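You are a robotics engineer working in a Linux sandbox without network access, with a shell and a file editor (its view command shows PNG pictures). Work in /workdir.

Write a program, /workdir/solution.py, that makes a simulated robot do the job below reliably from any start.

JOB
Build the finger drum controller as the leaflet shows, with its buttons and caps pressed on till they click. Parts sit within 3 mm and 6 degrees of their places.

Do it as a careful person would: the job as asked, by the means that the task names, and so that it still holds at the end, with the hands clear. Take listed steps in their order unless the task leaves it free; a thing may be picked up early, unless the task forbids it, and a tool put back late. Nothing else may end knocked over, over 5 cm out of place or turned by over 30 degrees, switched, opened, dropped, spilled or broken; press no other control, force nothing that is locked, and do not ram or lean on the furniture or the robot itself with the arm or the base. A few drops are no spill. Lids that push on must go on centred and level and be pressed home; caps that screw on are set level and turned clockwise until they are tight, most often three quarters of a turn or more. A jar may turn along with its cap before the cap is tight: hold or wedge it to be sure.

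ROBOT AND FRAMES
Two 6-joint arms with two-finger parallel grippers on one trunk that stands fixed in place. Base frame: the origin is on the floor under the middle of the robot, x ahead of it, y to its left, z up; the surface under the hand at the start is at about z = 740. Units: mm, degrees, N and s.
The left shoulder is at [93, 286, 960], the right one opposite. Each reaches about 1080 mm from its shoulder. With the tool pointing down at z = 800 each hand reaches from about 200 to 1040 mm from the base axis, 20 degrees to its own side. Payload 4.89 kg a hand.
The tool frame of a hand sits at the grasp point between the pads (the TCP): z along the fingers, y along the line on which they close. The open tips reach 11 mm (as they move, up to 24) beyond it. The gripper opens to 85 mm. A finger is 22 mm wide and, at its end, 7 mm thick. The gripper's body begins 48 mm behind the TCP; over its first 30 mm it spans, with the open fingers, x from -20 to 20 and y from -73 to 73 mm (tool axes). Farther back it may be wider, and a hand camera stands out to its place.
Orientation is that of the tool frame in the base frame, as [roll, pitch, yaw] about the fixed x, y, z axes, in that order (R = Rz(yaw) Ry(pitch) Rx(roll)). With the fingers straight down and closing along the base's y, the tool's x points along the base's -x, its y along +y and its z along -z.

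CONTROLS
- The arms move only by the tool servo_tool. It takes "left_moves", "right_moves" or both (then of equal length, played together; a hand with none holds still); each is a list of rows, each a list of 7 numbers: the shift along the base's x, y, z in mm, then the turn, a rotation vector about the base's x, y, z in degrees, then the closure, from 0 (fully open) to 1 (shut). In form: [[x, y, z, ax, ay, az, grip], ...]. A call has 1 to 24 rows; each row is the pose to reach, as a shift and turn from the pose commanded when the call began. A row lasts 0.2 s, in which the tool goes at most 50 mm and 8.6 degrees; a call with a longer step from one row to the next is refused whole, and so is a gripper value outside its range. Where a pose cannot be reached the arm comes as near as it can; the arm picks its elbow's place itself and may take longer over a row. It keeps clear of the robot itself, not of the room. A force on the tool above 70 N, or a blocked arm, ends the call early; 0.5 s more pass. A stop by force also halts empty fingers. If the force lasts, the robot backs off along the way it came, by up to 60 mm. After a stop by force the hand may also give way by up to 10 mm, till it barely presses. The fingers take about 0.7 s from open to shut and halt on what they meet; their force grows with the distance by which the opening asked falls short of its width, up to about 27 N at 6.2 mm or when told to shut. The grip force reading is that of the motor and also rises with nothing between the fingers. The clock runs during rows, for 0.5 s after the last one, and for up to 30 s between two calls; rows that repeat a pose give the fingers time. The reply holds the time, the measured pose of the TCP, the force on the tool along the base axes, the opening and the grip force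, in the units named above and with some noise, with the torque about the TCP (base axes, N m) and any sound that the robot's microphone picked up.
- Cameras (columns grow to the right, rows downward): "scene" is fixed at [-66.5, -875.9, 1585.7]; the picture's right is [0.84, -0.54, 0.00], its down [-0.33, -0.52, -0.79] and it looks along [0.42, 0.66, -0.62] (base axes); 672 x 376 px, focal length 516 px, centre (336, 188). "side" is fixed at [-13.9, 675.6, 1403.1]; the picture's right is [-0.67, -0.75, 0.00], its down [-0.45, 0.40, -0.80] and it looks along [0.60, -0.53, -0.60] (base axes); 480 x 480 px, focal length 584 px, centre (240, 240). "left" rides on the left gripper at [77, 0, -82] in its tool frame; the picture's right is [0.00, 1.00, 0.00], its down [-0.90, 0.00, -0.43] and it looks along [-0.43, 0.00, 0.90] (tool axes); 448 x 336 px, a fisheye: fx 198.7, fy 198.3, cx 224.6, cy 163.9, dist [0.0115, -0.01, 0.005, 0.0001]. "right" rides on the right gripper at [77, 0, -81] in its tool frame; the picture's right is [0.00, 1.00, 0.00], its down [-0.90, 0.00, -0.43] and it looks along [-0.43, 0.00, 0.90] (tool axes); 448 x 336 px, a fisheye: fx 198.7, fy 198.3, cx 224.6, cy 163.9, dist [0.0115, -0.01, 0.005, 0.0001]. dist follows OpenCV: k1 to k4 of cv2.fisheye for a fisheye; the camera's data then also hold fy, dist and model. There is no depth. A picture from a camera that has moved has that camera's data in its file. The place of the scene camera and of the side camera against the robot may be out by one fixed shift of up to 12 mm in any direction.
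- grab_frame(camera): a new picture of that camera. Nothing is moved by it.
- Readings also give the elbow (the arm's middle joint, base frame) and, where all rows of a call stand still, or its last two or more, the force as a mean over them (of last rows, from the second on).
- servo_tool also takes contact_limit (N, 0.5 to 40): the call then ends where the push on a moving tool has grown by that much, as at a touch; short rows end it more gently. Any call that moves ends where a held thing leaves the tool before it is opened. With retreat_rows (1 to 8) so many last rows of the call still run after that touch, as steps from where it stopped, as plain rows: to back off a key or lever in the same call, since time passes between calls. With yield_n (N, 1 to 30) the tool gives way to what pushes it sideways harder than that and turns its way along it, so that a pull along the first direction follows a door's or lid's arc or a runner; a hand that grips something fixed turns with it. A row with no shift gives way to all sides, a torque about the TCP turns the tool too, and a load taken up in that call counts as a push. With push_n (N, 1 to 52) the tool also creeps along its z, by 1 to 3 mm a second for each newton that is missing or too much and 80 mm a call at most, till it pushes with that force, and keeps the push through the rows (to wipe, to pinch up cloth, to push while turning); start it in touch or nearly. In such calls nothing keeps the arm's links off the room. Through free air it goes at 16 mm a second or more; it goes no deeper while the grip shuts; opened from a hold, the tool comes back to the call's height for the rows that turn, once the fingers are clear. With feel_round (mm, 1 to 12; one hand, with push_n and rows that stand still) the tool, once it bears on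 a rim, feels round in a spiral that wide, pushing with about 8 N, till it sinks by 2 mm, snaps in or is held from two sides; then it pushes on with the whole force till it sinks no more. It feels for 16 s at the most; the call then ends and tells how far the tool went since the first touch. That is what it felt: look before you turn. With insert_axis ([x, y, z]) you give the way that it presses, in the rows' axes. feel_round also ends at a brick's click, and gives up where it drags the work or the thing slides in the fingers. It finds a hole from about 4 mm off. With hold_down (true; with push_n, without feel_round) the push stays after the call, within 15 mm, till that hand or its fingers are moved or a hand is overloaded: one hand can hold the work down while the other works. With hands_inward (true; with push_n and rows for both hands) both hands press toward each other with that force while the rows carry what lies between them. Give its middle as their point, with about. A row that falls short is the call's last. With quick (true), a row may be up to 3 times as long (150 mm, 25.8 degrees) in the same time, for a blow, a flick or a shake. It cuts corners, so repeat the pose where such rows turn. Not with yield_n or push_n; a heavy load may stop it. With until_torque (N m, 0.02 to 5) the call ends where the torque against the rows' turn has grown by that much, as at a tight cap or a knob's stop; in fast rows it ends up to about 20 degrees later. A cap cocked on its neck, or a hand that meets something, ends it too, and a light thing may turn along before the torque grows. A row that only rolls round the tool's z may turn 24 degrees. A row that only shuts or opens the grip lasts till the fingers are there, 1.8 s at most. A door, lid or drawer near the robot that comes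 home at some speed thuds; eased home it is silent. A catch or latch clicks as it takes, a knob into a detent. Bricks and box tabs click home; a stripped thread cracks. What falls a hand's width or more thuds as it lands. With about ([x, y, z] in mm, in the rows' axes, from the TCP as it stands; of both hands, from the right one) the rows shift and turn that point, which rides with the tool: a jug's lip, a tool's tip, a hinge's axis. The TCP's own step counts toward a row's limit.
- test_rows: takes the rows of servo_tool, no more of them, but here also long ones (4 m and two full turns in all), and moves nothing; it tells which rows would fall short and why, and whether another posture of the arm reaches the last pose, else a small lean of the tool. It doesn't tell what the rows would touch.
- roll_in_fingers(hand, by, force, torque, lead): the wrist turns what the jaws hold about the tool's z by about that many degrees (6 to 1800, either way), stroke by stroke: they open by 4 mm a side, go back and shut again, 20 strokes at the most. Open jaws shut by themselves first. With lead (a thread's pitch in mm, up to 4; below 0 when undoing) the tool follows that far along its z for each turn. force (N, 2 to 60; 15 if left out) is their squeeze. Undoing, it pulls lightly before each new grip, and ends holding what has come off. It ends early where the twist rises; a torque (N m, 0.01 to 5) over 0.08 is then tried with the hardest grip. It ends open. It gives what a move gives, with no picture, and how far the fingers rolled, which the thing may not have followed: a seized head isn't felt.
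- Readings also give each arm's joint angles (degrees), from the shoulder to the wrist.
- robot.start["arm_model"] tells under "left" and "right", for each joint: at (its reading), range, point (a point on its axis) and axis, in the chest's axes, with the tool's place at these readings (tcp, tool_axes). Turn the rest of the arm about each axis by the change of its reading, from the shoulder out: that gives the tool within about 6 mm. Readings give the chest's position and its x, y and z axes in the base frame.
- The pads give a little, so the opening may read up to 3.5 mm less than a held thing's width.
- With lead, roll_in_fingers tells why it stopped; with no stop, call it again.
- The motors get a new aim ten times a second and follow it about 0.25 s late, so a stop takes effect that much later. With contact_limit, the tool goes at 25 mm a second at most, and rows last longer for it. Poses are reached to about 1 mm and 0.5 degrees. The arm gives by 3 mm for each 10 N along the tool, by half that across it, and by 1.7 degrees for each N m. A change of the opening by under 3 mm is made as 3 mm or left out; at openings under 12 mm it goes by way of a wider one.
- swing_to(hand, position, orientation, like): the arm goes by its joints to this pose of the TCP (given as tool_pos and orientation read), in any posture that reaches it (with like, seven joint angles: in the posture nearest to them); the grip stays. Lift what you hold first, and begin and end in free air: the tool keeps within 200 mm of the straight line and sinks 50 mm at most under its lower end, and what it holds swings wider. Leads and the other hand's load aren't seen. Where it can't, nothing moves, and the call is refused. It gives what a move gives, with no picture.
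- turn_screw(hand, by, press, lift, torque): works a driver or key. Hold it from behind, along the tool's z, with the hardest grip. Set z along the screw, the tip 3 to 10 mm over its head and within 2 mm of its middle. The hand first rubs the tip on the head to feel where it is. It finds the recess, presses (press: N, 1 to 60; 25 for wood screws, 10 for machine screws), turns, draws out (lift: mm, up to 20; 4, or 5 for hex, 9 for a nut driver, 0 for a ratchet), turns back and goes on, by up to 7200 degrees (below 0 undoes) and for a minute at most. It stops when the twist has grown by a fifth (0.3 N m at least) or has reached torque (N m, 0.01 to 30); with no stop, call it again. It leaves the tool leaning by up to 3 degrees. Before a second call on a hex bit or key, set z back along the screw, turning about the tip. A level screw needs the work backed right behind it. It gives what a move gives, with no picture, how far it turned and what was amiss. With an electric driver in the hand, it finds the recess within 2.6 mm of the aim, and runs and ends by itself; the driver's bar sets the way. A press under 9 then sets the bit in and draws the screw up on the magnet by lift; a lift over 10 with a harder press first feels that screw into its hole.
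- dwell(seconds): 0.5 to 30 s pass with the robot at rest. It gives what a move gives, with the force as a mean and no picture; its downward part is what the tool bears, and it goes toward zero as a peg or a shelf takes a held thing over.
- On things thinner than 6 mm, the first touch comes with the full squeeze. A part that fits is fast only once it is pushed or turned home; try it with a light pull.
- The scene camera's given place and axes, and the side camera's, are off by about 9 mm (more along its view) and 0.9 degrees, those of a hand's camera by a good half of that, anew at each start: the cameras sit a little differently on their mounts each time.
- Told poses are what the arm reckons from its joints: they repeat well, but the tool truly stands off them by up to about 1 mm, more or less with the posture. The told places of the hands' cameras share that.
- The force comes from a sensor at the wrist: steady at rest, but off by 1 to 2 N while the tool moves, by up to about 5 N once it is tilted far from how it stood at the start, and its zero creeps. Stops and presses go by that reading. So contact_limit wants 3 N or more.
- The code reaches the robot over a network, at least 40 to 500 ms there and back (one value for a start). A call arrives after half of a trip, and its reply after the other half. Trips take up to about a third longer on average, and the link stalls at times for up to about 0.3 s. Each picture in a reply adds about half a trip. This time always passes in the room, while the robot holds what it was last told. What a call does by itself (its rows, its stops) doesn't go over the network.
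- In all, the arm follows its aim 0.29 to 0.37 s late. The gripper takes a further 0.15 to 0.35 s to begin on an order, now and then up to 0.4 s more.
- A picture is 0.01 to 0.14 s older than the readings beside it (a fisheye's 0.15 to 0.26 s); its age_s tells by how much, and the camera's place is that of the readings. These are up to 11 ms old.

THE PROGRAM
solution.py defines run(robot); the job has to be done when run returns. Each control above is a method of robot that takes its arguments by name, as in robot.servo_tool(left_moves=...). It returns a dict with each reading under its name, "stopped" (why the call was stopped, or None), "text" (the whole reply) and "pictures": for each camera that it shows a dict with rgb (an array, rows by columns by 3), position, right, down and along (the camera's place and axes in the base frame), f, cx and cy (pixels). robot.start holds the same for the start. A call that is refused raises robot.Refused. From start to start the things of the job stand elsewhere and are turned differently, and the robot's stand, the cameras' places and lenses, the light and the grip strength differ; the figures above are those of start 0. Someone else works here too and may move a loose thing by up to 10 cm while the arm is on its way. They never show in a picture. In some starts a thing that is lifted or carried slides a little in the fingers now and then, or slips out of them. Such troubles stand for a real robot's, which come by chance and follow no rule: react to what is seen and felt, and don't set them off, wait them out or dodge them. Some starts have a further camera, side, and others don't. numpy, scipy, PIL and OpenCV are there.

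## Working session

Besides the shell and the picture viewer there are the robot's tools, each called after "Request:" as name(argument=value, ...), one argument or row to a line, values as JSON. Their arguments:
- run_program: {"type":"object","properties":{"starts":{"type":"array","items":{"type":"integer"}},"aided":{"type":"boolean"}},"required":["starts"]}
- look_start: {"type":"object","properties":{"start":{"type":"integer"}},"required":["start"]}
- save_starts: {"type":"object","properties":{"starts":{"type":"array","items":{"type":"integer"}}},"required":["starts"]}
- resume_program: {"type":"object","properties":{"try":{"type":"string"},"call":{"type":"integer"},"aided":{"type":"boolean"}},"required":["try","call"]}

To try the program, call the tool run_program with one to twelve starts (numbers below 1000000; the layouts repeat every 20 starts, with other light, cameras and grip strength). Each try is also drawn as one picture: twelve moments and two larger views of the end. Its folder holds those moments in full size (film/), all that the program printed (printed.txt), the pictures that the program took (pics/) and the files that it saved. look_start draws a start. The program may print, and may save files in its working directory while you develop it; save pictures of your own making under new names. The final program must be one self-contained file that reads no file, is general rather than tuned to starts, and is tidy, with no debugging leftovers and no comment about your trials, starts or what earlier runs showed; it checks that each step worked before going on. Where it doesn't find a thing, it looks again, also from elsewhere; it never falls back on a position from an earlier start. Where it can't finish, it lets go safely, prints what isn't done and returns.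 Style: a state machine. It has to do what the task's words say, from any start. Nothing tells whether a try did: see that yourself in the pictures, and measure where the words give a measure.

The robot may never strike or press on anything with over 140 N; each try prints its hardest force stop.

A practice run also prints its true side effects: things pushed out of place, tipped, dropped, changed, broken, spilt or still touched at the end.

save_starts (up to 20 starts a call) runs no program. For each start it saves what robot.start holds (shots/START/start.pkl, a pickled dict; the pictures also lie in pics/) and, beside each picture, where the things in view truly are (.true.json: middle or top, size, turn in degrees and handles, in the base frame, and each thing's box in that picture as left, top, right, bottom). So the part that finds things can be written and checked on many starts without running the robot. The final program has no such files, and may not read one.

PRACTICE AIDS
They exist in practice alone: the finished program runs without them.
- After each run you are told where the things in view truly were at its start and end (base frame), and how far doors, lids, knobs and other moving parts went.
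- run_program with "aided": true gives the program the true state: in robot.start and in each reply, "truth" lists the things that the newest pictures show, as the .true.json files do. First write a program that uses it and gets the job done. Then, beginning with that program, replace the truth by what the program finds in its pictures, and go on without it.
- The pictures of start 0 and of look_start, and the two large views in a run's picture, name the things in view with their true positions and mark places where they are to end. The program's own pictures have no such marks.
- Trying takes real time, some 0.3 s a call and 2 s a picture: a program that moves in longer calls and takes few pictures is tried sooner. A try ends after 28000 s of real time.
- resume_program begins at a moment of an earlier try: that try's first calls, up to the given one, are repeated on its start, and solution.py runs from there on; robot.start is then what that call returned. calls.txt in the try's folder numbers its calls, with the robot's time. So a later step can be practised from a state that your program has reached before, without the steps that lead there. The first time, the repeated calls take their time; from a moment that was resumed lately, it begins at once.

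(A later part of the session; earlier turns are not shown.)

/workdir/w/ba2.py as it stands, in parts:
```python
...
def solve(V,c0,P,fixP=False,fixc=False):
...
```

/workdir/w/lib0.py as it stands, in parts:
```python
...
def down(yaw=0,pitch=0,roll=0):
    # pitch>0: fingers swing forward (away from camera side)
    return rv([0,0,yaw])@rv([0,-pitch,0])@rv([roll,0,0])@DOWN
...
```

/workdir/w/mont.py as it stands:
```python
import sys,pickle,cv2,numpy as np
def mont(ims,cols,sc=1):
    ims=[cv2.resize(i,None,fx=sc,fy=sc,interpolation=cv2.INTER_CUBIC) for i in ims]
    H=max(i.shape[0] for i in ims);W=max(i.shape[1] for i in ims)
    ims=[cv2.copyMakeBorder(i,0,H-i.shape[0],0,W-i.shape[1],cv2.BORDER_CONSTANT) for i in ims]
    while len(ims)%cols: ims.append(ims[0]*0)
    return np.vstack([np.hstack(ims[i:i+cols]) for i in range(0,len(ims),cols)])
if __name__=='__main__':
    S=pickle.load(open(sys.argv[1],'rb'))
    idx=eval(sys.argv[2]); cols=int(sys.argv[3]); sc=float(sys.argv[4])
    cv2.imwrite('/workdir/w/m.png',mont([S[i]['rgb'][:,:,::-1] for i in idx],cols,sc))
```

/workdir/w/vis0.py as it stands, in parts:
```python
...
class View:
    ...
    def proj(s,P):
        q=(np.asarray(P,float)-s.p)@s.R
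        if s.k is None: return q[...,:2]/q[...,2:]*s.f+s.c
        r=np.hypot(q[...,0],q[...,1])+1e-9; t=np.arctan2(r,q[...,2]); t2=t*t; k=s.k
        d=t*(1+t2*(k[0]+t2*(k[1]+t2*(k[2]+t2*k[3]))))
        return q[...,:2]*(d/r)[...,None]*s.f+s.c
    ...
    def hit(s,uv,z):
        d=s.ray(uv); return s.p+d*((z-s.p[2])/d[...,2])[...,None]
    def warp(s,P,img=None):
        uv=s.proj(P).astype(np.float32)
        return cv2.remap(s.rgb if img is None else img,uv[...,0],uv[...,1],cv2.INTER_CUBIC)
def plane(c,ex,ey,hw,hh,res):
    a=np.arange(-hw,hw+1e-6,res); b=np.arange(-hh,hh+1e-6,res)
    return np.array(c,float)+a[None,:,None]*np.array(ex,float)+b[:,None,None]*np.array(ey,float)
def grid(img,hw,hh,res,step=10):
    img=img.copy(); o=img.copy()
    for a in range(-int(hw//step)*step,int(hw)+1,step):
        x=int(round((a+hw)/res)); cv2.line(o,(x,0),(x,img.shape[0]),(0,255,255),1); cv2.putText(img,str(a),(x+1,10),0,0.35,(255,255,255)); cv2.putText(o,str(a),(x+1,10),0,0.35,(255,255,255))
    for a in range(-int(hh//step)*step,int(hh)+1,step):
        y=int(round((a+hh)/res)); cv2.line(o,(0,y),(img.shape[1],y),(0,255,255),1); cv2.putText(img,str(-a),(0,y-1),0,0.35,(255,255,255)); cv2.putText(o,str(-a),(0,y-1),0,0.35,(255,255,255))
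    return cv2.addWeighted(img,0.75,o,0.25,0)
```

```bash
cd /workdir; cat > w/kin0.py <<'E'
import numpy as np,pickle,json,glob
from scipy.spatial.transform import Rotation as Rot
from lib0 import down,rpy
def rot(ax,a):
    x,y,z=ax; K=np.array([[0,-z,y],[z,0,-x],[-y,x,0]]); return np.eye(3)+np.sin(a)*K+(1-np.cos(a))*K@K
class Kin:
    def __init__(s,start,h):
        m=start['arm_model'][h]; C=np.array(start['chest axes']).T; c=np.array(start['chest position'])
        k=[i for i,r in enumerate(m['range']) if r[1]>r[0]]; s.k=k
        s.q0=np.array(m['at'])[k]; s.lim=np.array(m['range'])[k]; s.pt=np.array(m['point'])[k]@C.T+c; s.ax=np.array(m['axis'])[k]@C.T
        s.tcp=C@m['tcp']+c; s.T=C@np.array(m['tool_axes']).T
    def fk(s,q):
        R=np.eye(3);t=np.zeros(3);A=[];P=[]
        for ax,pt,d in zip(s.ax,s.pt,np.radians(q-s.q0)):
            A.append(R@ax);P.append(R@pt+t); r=rot(ax,d); t=t+R@(pt-r@pt); R=R@r
        p=R@s.tcp+t; A=np.array(A);P=np.array(P)
        return p,R@s.T,np.r_[np.cross(A,p-P).T,A.T*200],P
    def ik(s,p,R,q=None):
        q=(s.q0 if q is None else q).copy()
        for i in range(40):
            a,B,J,_=s.fk(q); e=np.r_[p-a,Rot.from_matrix(R@B.T).as_rotvec()*200]
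            if np.linalg.norm(e)<0.5: return q
            d=np.degrees(np.linalg.solve(J.T@J+25*np.eye(6),J.T@e)); q=np.clip(q+d*min(1,20/abs(d).max()),*s.lim.T)
if __name__=='__main__':
  for n in range(20):
    st=pickle.load(open(f'../shots/{n}/start.pkl','rb'))
    T={}
    for f in glob.glob(f'../shots/{n}/pics/*.true.json'):
        j=json.load(open(f))
        for t in (j if isinstance(j,list) else j.get('things',j)): T[t['name']]=t
    g=lambda w:[t for k,t in T.items() if w in k][0]
    out=[]
    for w in('case','circuit','panel'):
        c=np.array(g(w)['centre'],float)
        for h in('left','right'):
            K=Kin(st,h)
            q=K.ik(np.r_[c[:2]+([60,0] if w=='case' else 0)+(np.array([0,72 if h=='right' else -72]) if w=='case' else 0),830],down())
            out.append('%s-%s %s'%(w,h[0],'---' if q is None else '%3d'%q[2]))
    print(n,g('case')['centre'],g('case')['yaw'],*out)
E
cd w; python3 kin0.py
```

```text
0 [638.0, 75.0, 766.0] -90.0 case-l  72 case-r  46 circuit-l  50 circuit-r 100 panel-l 108 panel-r ---
1 [689.0, -16.0, 766.0] -104.0 case-l  45 case-r  51 circuit-l --- circuit-r  93 panel-l  93 panel-r ---
2 [665.0, 18.0, 766.0] 85.0 case-l  58 case-r  51 circuit-l  36 circuit-r 103 panel-l 106 panel-r  11
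3 [638.0, 125.0, 766.0] -90.0 case-l  78 case-r  32 circuit-l  61 circuit-r  96 panel-l 108 panel-r ---
4 [644.0, 48.0, 766.0] -90.0 case-l  67 case-r  50 circuit-l  41 circuit-r 100 panel-l 106 panel-r ---
5 [738.0, 25.0, 766.0] -90.0 case-l  38 case-r  24 circuit-l --- circuit-r  84 panel-l  88 panel-r ---
6 [718.0, 76.0, 766.0] -86.0 case-l  54 case-r  10 circuit-l  13 circuit-r  81 panel-l  89 panel-r ---
7 [792.0, -4.0, 766.0] 180.0 case-l --- case-r --- circuit-l --- circuit-r  73 panel-l  77 panel-r ---
8 [655.0, 175.0, 766.0] -90.0 case-l  80 case-r --- circuit-l  66 circuit-r  88 panel-l 106 panel-r ---
9 [698.0, 168.0, 766.0] -90.0 case-l  70 case-r --- circuit-l  56 circuit-r  81 panel-l  98 panel-r ---
10 [638.0, 75.0, 766.0] -90.0 case-l  72 case-r  46 circuit-l  50 circuit-r 100 panel-l 108 panel-r ---
11 [645.0, 16.0, 766.0] -89.0 case-l  62 case-r  56 circuit-l  29 circuit-r 101 panel-l 105 panel-r  16
12 [688.0, 25.0, 766.0] -90.0 case-l  53 case-r  43 circuit-l  15 circuit-r  94 panel-l  97 panel-r ---
13 [738.0, 75.0, 766.0] -90.0 case-l  48 case-r --- circuit-l  13 circuit-r  81 panel-l  89 panel-r ---
14 [638.0, 25.0, 766.0] -90.0 case-l  65 case-r  56 circuit-l  36 circuit-r 103 panel-l 106 panel-r  11
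15 [700.0, -21.0, 766.0] -91.0 case-l  41 case-r  49 circuit-l --- circuit-r  94 panel-l  92 panel-r ---
16 [646.0, 96.0, 766.0] -90.0 case-l  73 case-r  38 circuit-l  53 circuit-r  97 panel-l 106 panel-r ---
17 [688.0, 125.0, 766.0] -90.0 case-l  68 case-r --- circuit-l  49 circuit-r  87 panel-l  99 panel-r ---
18 [800.0, 23.0, 766.0] -90.0 case-l --- case-r --- circuit-l --- circuit-r  71 panel-l  74 panel-r ---
19 [738.0, 75.0, 766.0] -90.0 case-l  48 case-r --- circuit-l  13 circuit-r  81 panel-l  89 panel-r ---
```

```bash
cd /workdir; cat > w/lf.py <<'E'
import pickle,cv2,sys
sys.path.insert(0,'w')
from vis0 import *
from mont import mont
ims=[]
for s in (21,47,69,90,113,138,155,179):
    S=pickle.load(open(f'runs/011_start{s}/shots.pkl','rb'))
    p=[p for p in S if p['tag']=='leaf'][0]
    T={t['name']:t for q in S for t in q['truth']}
    c=np.array(T['controller leaflet']['centre'],float); b=T['grey project board']
    print(s,c,T['controller leaflet']['yaw'],T['controller leaflet'].get('size'),b['centre'],b['yaw'],c-b['centre'])
    v=View(p); up=np.array([np.sin(np.radians(28)),0,np.cos(np.radians(28))])
    ims.append(v.warp(plane(c+[0,-60,0]-up*70,[0,-1,0],-up,190,100,0.7))[:,:,::-1])
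cv2.imwrite('w/m.png',mont(ims,3,1))
E
python3 w/lf.py
```

```text
21 [936.  19. 873.] -90.0 [420.0, 193.0, 265.0] [656.0, -22.0, 748.0] -90.0 [280.  41. 125.]
47 [1032.   25.  873.] -90.0 [420.0, 193.0, 265.0] [743.0, 25.0, 748.0] -90.0 [289.   0. 125.]
69 [939. 188. 873.] -90.0 [420.0, 193.0, 265.0] [653.0, 168.0, 748.0] -90.0 [286.  20. 125.]
90 [866. 100. 873.] -89.0 [420.0, 193.0, 265.0] [593.0, 75.0, 748.0] -90.0 [273.  25. 125.]
113 [974.  88. 873.] -89.0 [420.0, 193.0, 265.0] [693.0, 75.0, 748.0] -90.0 [281.  13. 125.]
138 [1032.   25.  873.] -90.0 [420.0, 193.0, 265.0] [755.0, 23.0, 748.0] -90.0 [277.   2. 125.]
155 [929.  28. 873.] -90.0 [420.0, 193.0, 265.0] [655.0, -20.0, 748.0] -91.0 [274.  48. 125.]
179 [979.  87. 873.] -89.0 [420.0, 193.0, 265.0] [693.0, 75.0, 748.0] -90.0 [286.  12. 125.]
```

View /workdir/w/m.png

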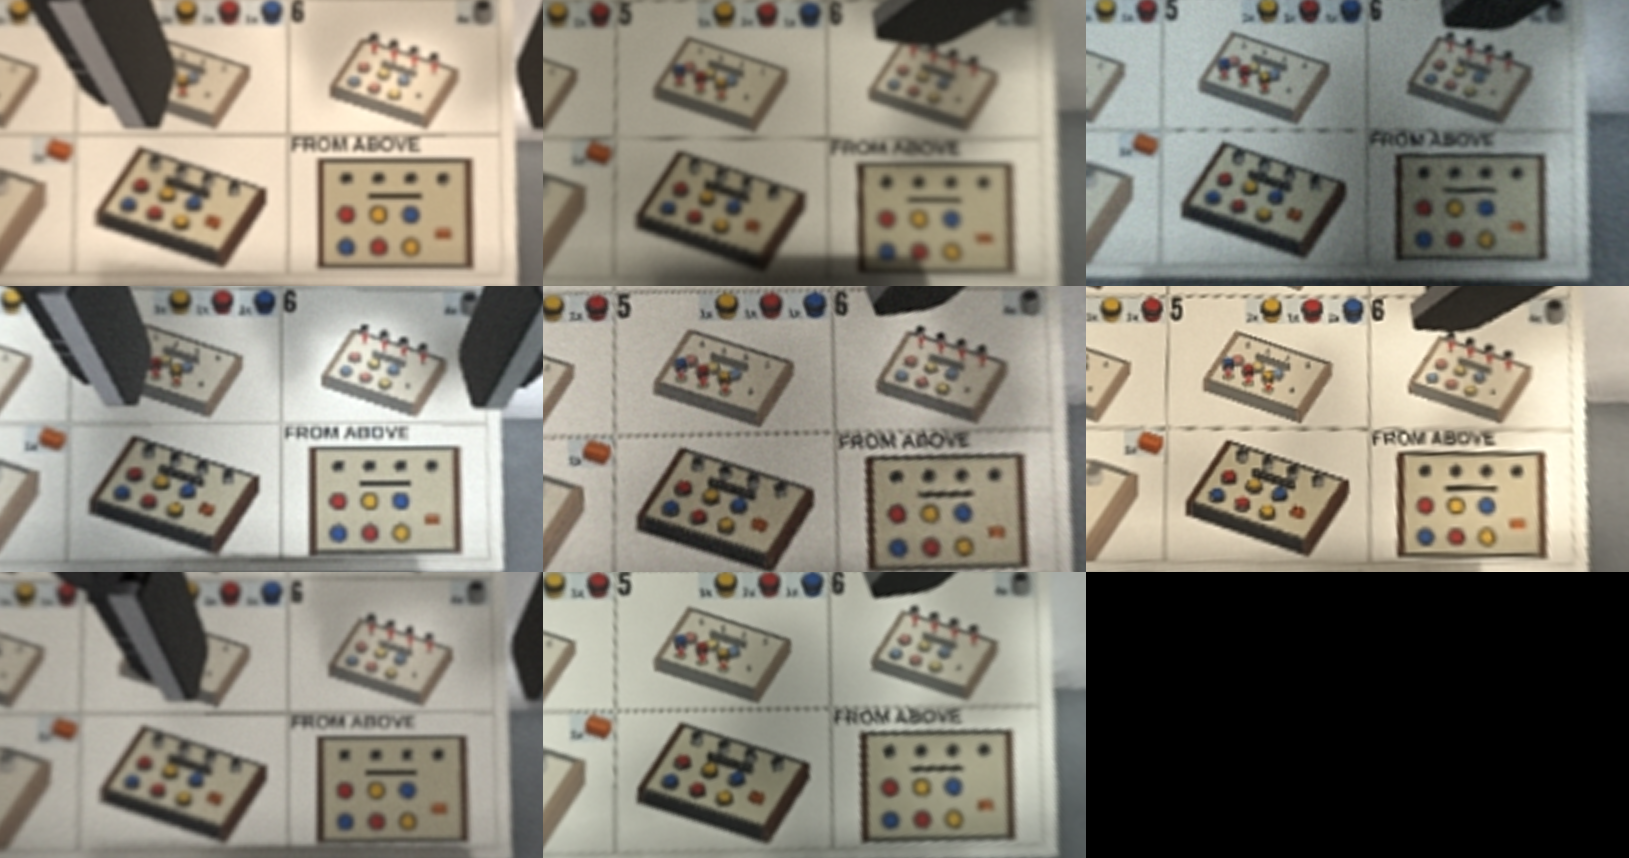

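```bash
cd /workdir; cat > w/pc.py <<'E'
import pickle,cv2,sys
sys.path.insert(0,'w')
from vis0 import *
from mont import mont
ims=[]
for s in (21,69,90,113,138,155,179):
    S=pickle.load(open(f'runs/011_start{s}/shots.pkl','rb'))
    for p in S:
        if p['tag']=='part' and (p['part']['tilt']>20 or 'fader' in p['part']['name']):
            t=p['part']; v=View(p); c=np.array(t['centre'],float)
            if np.linalg.norm(v.proj(c)-v.c)>100: continue
            im=v.warp(plane(c,v.R[:,0],v.R[:,1],32,32,0.4))[:,:,::-1].copy()
            cv2.putText(im,'%d y%d t%d z%d'%(s,t['yaw'],t['tilt'],c[2]),(2,12),0,0.42,(0,255,255))
            ims.append(im)
print(len(ims))
cv2.imwrite('w/m.png',mont(ims,11,1))
E
python3 w/pc.py
```

```text
49
```

View /workdir/w/m.png

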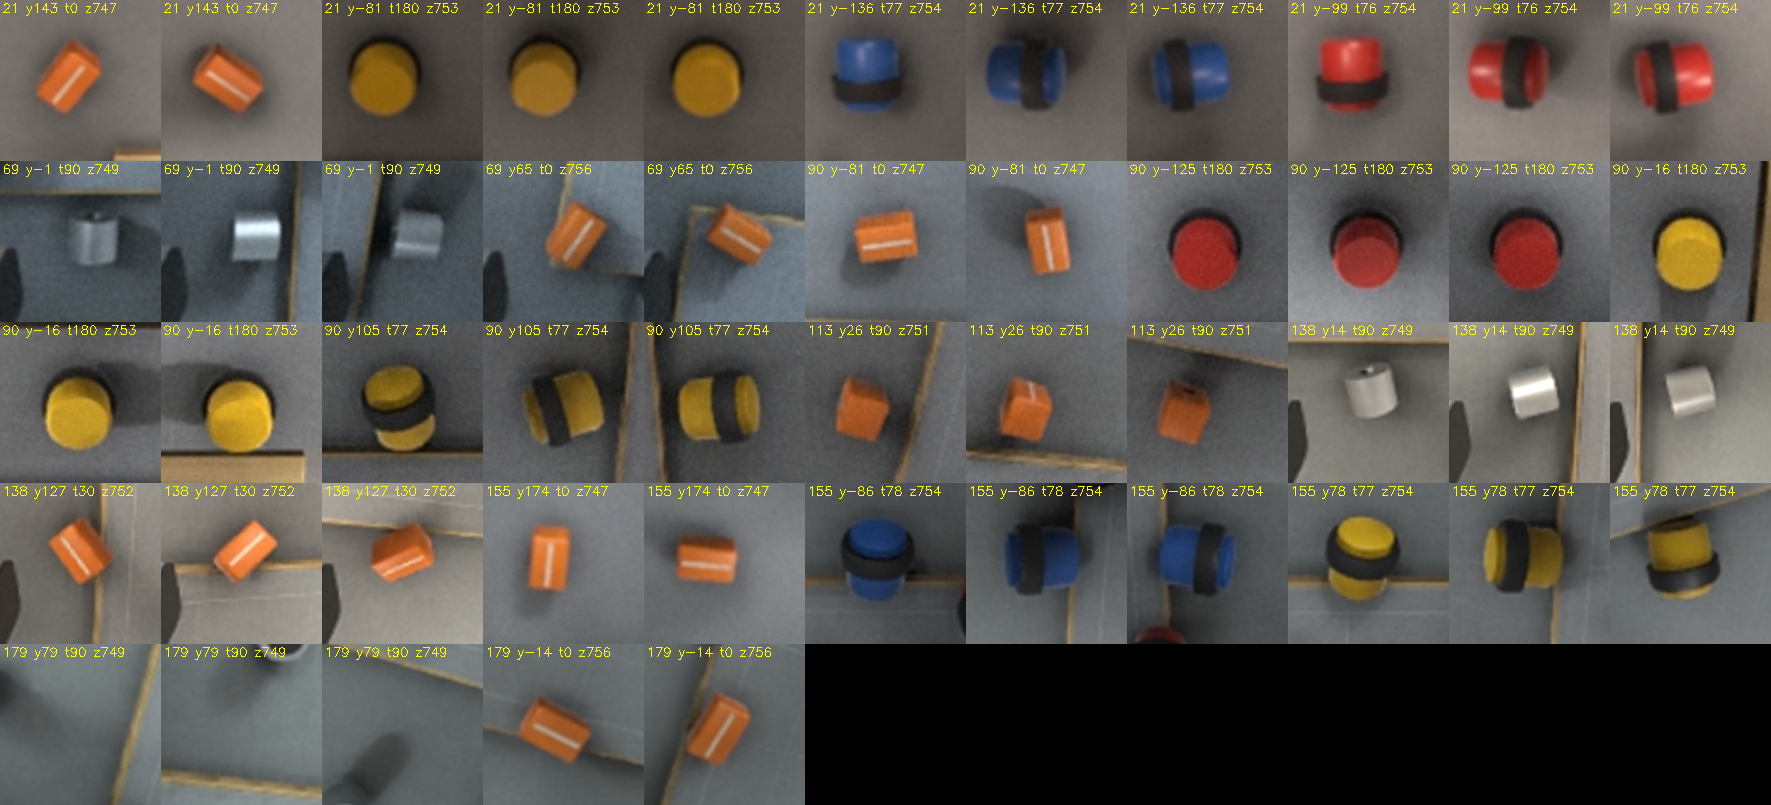

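```bash
cd /workdir; cat > w/odd.py <<'E'
import json,glob,numpy as np
for n in range(20):
    T={}
    for f in glob.glob(f'shots/{n}/pics/*.true.json'):
        j=json.load(open(f))
        for t in (j if isinstance(j,list) else j.get('things',j)): T[(t['name'],tuple(t['centre']))]=t
    b=[t for t in T.values() if 'project' in t['name']][0]['centre']
    o=[]
    cnt=0
    for t in T.values():
        nm=t['name']
        if any(w in nm for w in('arcade','encoder','fader')):
            cnt+=1
            c=np.array(t['centre'])
            if t['tilt']>5: o.append('%s t%d (%d,%d,%d)y%d'%(nm.split()[0][:3],t['tilt'],c[0]-b[0],c[1]-b[1],c[2],t['yaw']))
    print(n,b[:2],cnt,'; '.join(o))
E
python3 w/odd.py; python3 -c "
import json,glob
f=glob.glob('/workdir/shots/1/pics/*scene.true.json')[0]
j=json.load(open(f)); print([t for t in j if 'arcade' in t['name']][0]); print([t['name'] for t in j])"
```

```text
0 [593.0, 75.0] 11 ora t90 (-97,-405,747)y-115
1 [656.0, -22.0] 11 yel t180 (-209,336,753)y-81; blu t77 (-239,247,754)y-136; red t76 (-237,144,754)y-99Traceback (most recent call last):
  File "/workdir/w/odd.py", line 7, in <module>
    b=[t for t in T.values() if 'project' in t['name']][0]['centre']
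      ~~~~~~~~~~~~~~~~~~~~~~~~~~~~~~~~~~~~~~~~~~~~~~~~~^^^
IndexError: list index out of range
Traceback (most recent call last):
  File "<string>", line 4, in <module>
    j=json.load(open(f)); print([t for t in j if 'arcade' in t['name']][0]); print([t['name'] for t in j])
                                                             ~^^^^^^^^
TypeError: string indices must be integers, not 'str'
```

```bash
cd /workdir; sed -i "s/b=\[t for t in T.values() if 'project' in t\['name'\]\]\[0\]\['centre'\]/b=([t for t in T.values() if 'project' in t['name']]+[{'centre':[620,20]}])[0]['centre']/" w/odd.py; python3 w/odd.py; python3 -c "
import json,glob
f=glob.glob('/workdir/shots/1/pics/*scene.true.json')[0]
j=json.load(open(f))['things']; print([t for t in j if 'arcade' in t['name']][0]); print([t['name'] for t in j])"
```

```text
0 [593.0, 75.0] 11 ora t90 (-97,-405,747)y-115
1 [656.0, -22.0] 11 yel t180 (-209,336,753)y-81; blu t77 (-239,247,754)y-136; red t76 (-237,144,754)y-99
2 [620, 20] 11 
3 [593.0, 125.0] 11 
4 [599.0, 48.0] 11 
5 [620, 20] 11 
6 [693.0, 75.0] 11 
7 [743.0, 25.0] 11 
8 [610.0, 175.0] 11 blu t77 (-173,218,754)y-93
9 [653.0, 168.0] 11 sil t90 (-103,-407,749)y-1
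10 [593.0, 75.0] 11 red t180 (-208,66,753)y-125; yel t180 (-97,437,753)y-16; yel t77 (-180,224,754)y105
11 [600.0, 16.0] 11 blu t77 (-237,68,754)y80
12 [620, 20] 11 
13 [620, 20] 11 ora t90 (-103,-293,751)y26
14 [593.0, 25.0] 11 yel t180 (-210,91,753)y165
15 [620, 20] 11 blu t78 (-131,160,754)y-86; yel t77 (-133,68,754)y78
16 [601.0, 96.0] 11 yel t180 (-207,353,753)y95
17 [643.0, 125.0] 11 yel t180 (-125,435,753)y-14
18 [755.0, 23.0] 11 sil t90 (-76,-409,749)y14; ora t30 (-165,-279,752)y127
19 [620, 20] 11 sil t90 (-106,-195,749)y79
{'name': 'red arcade button', 'centre': [551.0, 83.0, 762.0], 'size': [29.0, 29.0, 27.0], 'yaw': -90.0, 'tilt': 0, 'foot_top_z': [749.0, 776.0], 'box': [303, 123, 316, 138]}
['controller case', 'green circuit board', 'cream top panel', 'red arcade button', 'yellow arcade button', 'blue arcade button', 'blue arcade button', 'red arcade button', 'yellow arcade button', 'silver encoder cap', 'silver encoder cap', 'silver encoder cap', 'silver encoder cap', 'orange fader cap', 'grey project board', 'teal band t-shirt']
```

```bash
cd /workdir; python3 - <<'E'
import pickle,cv2,sys
sys.path.insert(0,'w')
from vis0 import *
from mont import mont
ims=[]
for s in (10,18,9,1):
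    st=pickle.load(open(f'shots/{s}/start.pkl','rb'))
    ims.append(cv2.resize(st['pictures']['scene']['rgb'][:,:,::-1],None,fx=1.3,fy=1.3))
cv2.imwrite('w/m.png',mont(ims,2,1))
E
ls runs/011_start21/pics | head -5; cat runs/011_start21/pics/$(ls runs/011_start21/pics | grep json | sed -n 5p) | head -c 600
```

```text
000_left.json
000_left.png
000_right.json
000_right.png
000_scene.json
{"position": [705.3, -283.2, 918.2], "right": [-0.001, 1.0, 0.0012], "down": [0.9999, 0.001, 0.0104], "along": [0.0104, 0.0012, -0.9999], "f": 198.7, "cx": 224.6, "cy": 163.9, "fy": 198.3, "dist": [0.0115, -0.01, 0.005, 0.0001], "model": "fisheye", "age_s": 0.217}
```

View /workdir/w/m.png

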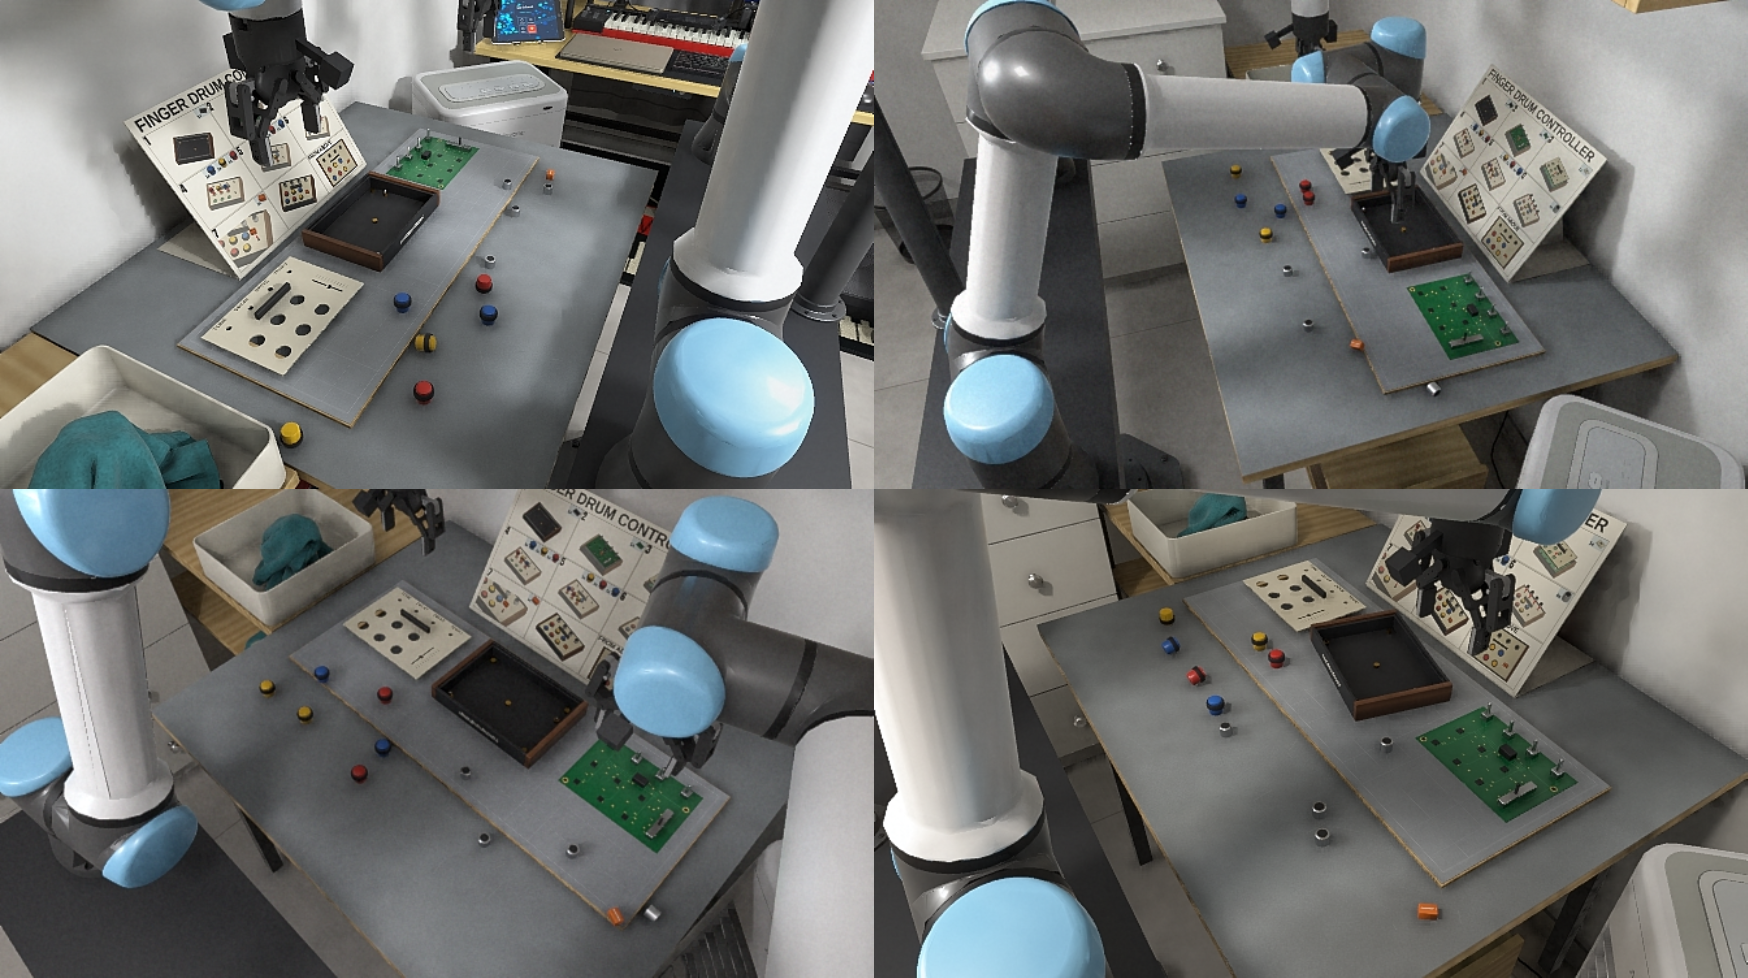

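```bash
cd /workdir; python3 - <<'E'
import pickle,cv2,sys
sys.path.insert(0,'w')
from vis0 import *
from mont import mont
S=pickle.load(open('runs/011_start90/shots.pkl','rb'))
idx=[i for i,p in enumerate(S) if p['hand']=='left' and (p['tag']=='survey' or (p['tag']=='part' and p['part']['centre'][1]>480))]+[i for i,p in enumerate(S) if p['hand']=='right' and p['tag']=='survey'][1:]
print(idx,[S[i]['position'] for i in idx])
cv2.imwrite('w/m.png',mont([S[i]['rgb'][:,:,::-1] for i in idx],3,1.25))
E
```

```text
[22, 23, 27, 28, 29, 9] [array([ 434.1,  176.6, 1003.8]), array([ 433.3,  406.4, 1003.4]), array([431.3, 512. , 886.7]), array([495.1, 576.9, 887. ]), array([495.4, 447.7, 887. ]), array([ 433.2, -233.5, 1003.1])]
```

View /workdir/w/m.png

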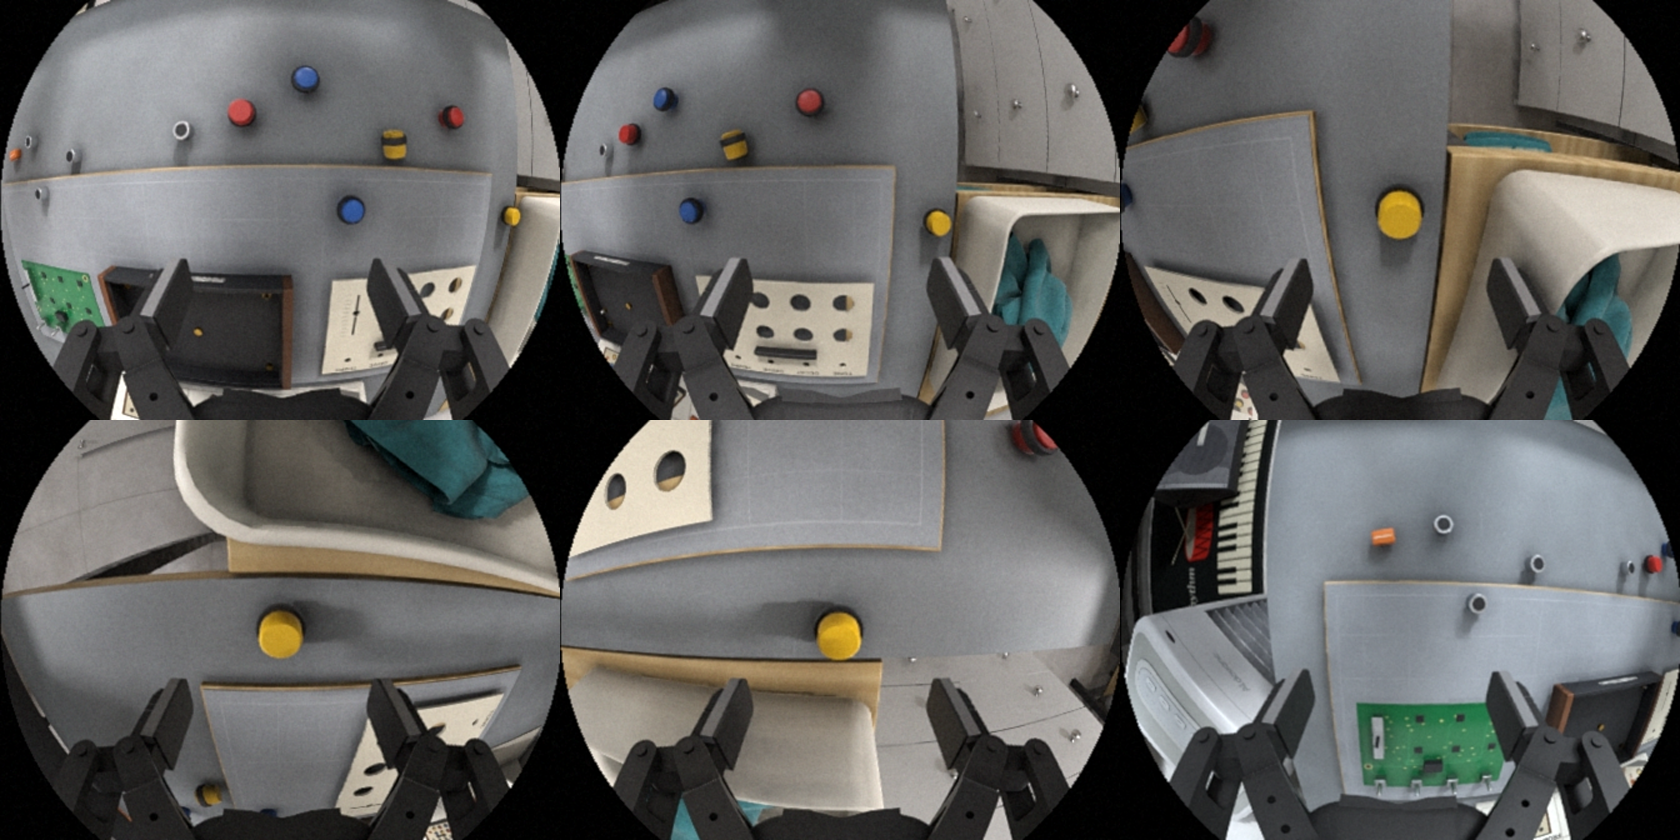

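```bash
cd /workdir; python3 - <<'E'
import pickle,cv2,sys
sys.path.insert(0,'w')
from vis0 import *
np.set_printoptions(suppress=True,precision=0)
S=pickle.load(open('runs/011_start90/shots.pkl','rb'))
V={i:View(S[i]) for i in(22,23,27,28,29,9)}
off={22:(0,0),23:(560,0),27:(1120,0),28:(0,420),29:(560,420),9:(1120,420)}
def h(i,u,v,z): return V[i].hit((np.array([u,v])-off[i])/1.25,z)
print('table edge',h(27,1448,200,740),h(28,280,573,740),h(29,780,658,740),'board',h(27,1313,112,749),h(9,1325,581,749),'right edge',h(9,1266,560,740))
for z in (800,820,840,860): print(z,h(23,1003,260,z),h(27,1590,265,z),h(28,330,545,z),h(22,548,270,z))
print('basket foot',h(27,1480,230,740),h(29,760,690,740))
for z in (680,720,760,800): print('cooler',z,h(9,1200,640,z))
E
```

```text
table edge [498. 544. 740.] [495. 542. 740.] [539. 543. 740.] board [439. 463. 749.] [ 434. -313.  749.] right edge [ 406. -390.  740.]
800 [529. 577. 800.] [511. 623. 800.] [513. 567. 800.] [581. 610. 800.]
820 [520. 560. 820.] [493. 597. 820.] [509. 569. 820.] [567. 567. 820.]
840 [510. 543. 840.] [474. 572. 840.] [505. 571. 840.] [552. 525. 840.]
860 [501. 527. 860.] [456. 546. 860.] [501. 574. 860.] [538. 482. 860.]
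basket foot [521. 570. 740.] [560. 575. 740.]
cooler 680 [ 521. -581.  680.]
cooler 720 [ 510. -538.  720.]
cooler 760 [ 499. -495.  760.]
cooler 800 [ 488. -452.  800.]
```

```bash
cd /workdir; cat w/t1.py | head -50; python3 - <<'E'
import pickle,cv2,sys
sys.path.insert(0,'w')
from vis0 import *
from mont import mont
ims=[]
for s,i,nm,z in ((21,0,'circuit',751),(69,1,'circuit',751),(90,16,'panel',760),(90,5,'case',783)):
    S=pickle.load(open(f'runs/011_start{s}/shots.pkl','rb'))
    p=S[i]
    if nm=='panel': p=[q for q in S if q['tag']=='panel'][0]
    t=[t for t in p['truth'] if nm in t['name']][0]
    ims.append(grid(View(p).warp(plane([*t['centre'][:2],z],[0,-1,0],[-1,0,0],125,90,0.33))[:,:,::-1],125,90,0.33,20))
cv2.imwrite('w/m.png',mont(ims,2,1))
E
```

```text
from edge0 import *
S=pickle.load(open('/workdir/runs/004_start0/shots.pkl','rb'))
cl=np.load('corr_l0.npy'); cr=np.load('corr_r0.npy')
V=[View(s,cl) for s in S[30:40]]
def model(x):
    P,T=place(x[:6],panel(*x[12:21])); return [(v.set(x[6:12]),'lum',8,P+x[21+3*i:24+3*i],T) for i,v in enumerate(V)]
o=fit(model,[638,340,760,0,0,-90,*cl,12,4,105,76,0,52,-30,72,72]+[0]*30,[10,10,10,2,2,5]+[5,5,5,1,1,1]+[2]*9+[0.2]*30)
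print(o[0][:21].round(2),o[1][:21].round(2),o[2:],cl.round(2),sep='\n')
S=pickle.load(open('/workdir/runs/006_start0/shots.pkl','rb'))
c2=o[0][6:12]; PT=panel(*o[0][12:21])
for i in range(11,22):
    v=View(S[i],c2); t=[t for t in S[i]['truth'] if 'panel' in t['name']][0]
    x0=[t['centre'][0]-0.7,t['centre'][1]-0.5,t['centre'][2]-5,0,0,-90]
    o=fit(lambda x:[(v,'lum',8,*place(x,PT))],x0,[10,10,10,5,5,5])
    print(i,S[i]['tag'],o[0].round(2),o[1].round(2),o[2].round(2),o[3:],t['centre'],t['tilt'])
k=1/6
cv2.imwrite('m.png',grid(np.clip(v.warp(plane([637,74.05,783],[0,-1,0],[-1,0,0],120,86,k))[:,:,::-1]*1.3,0,255).astype(np.uint8),120,86,k))
```

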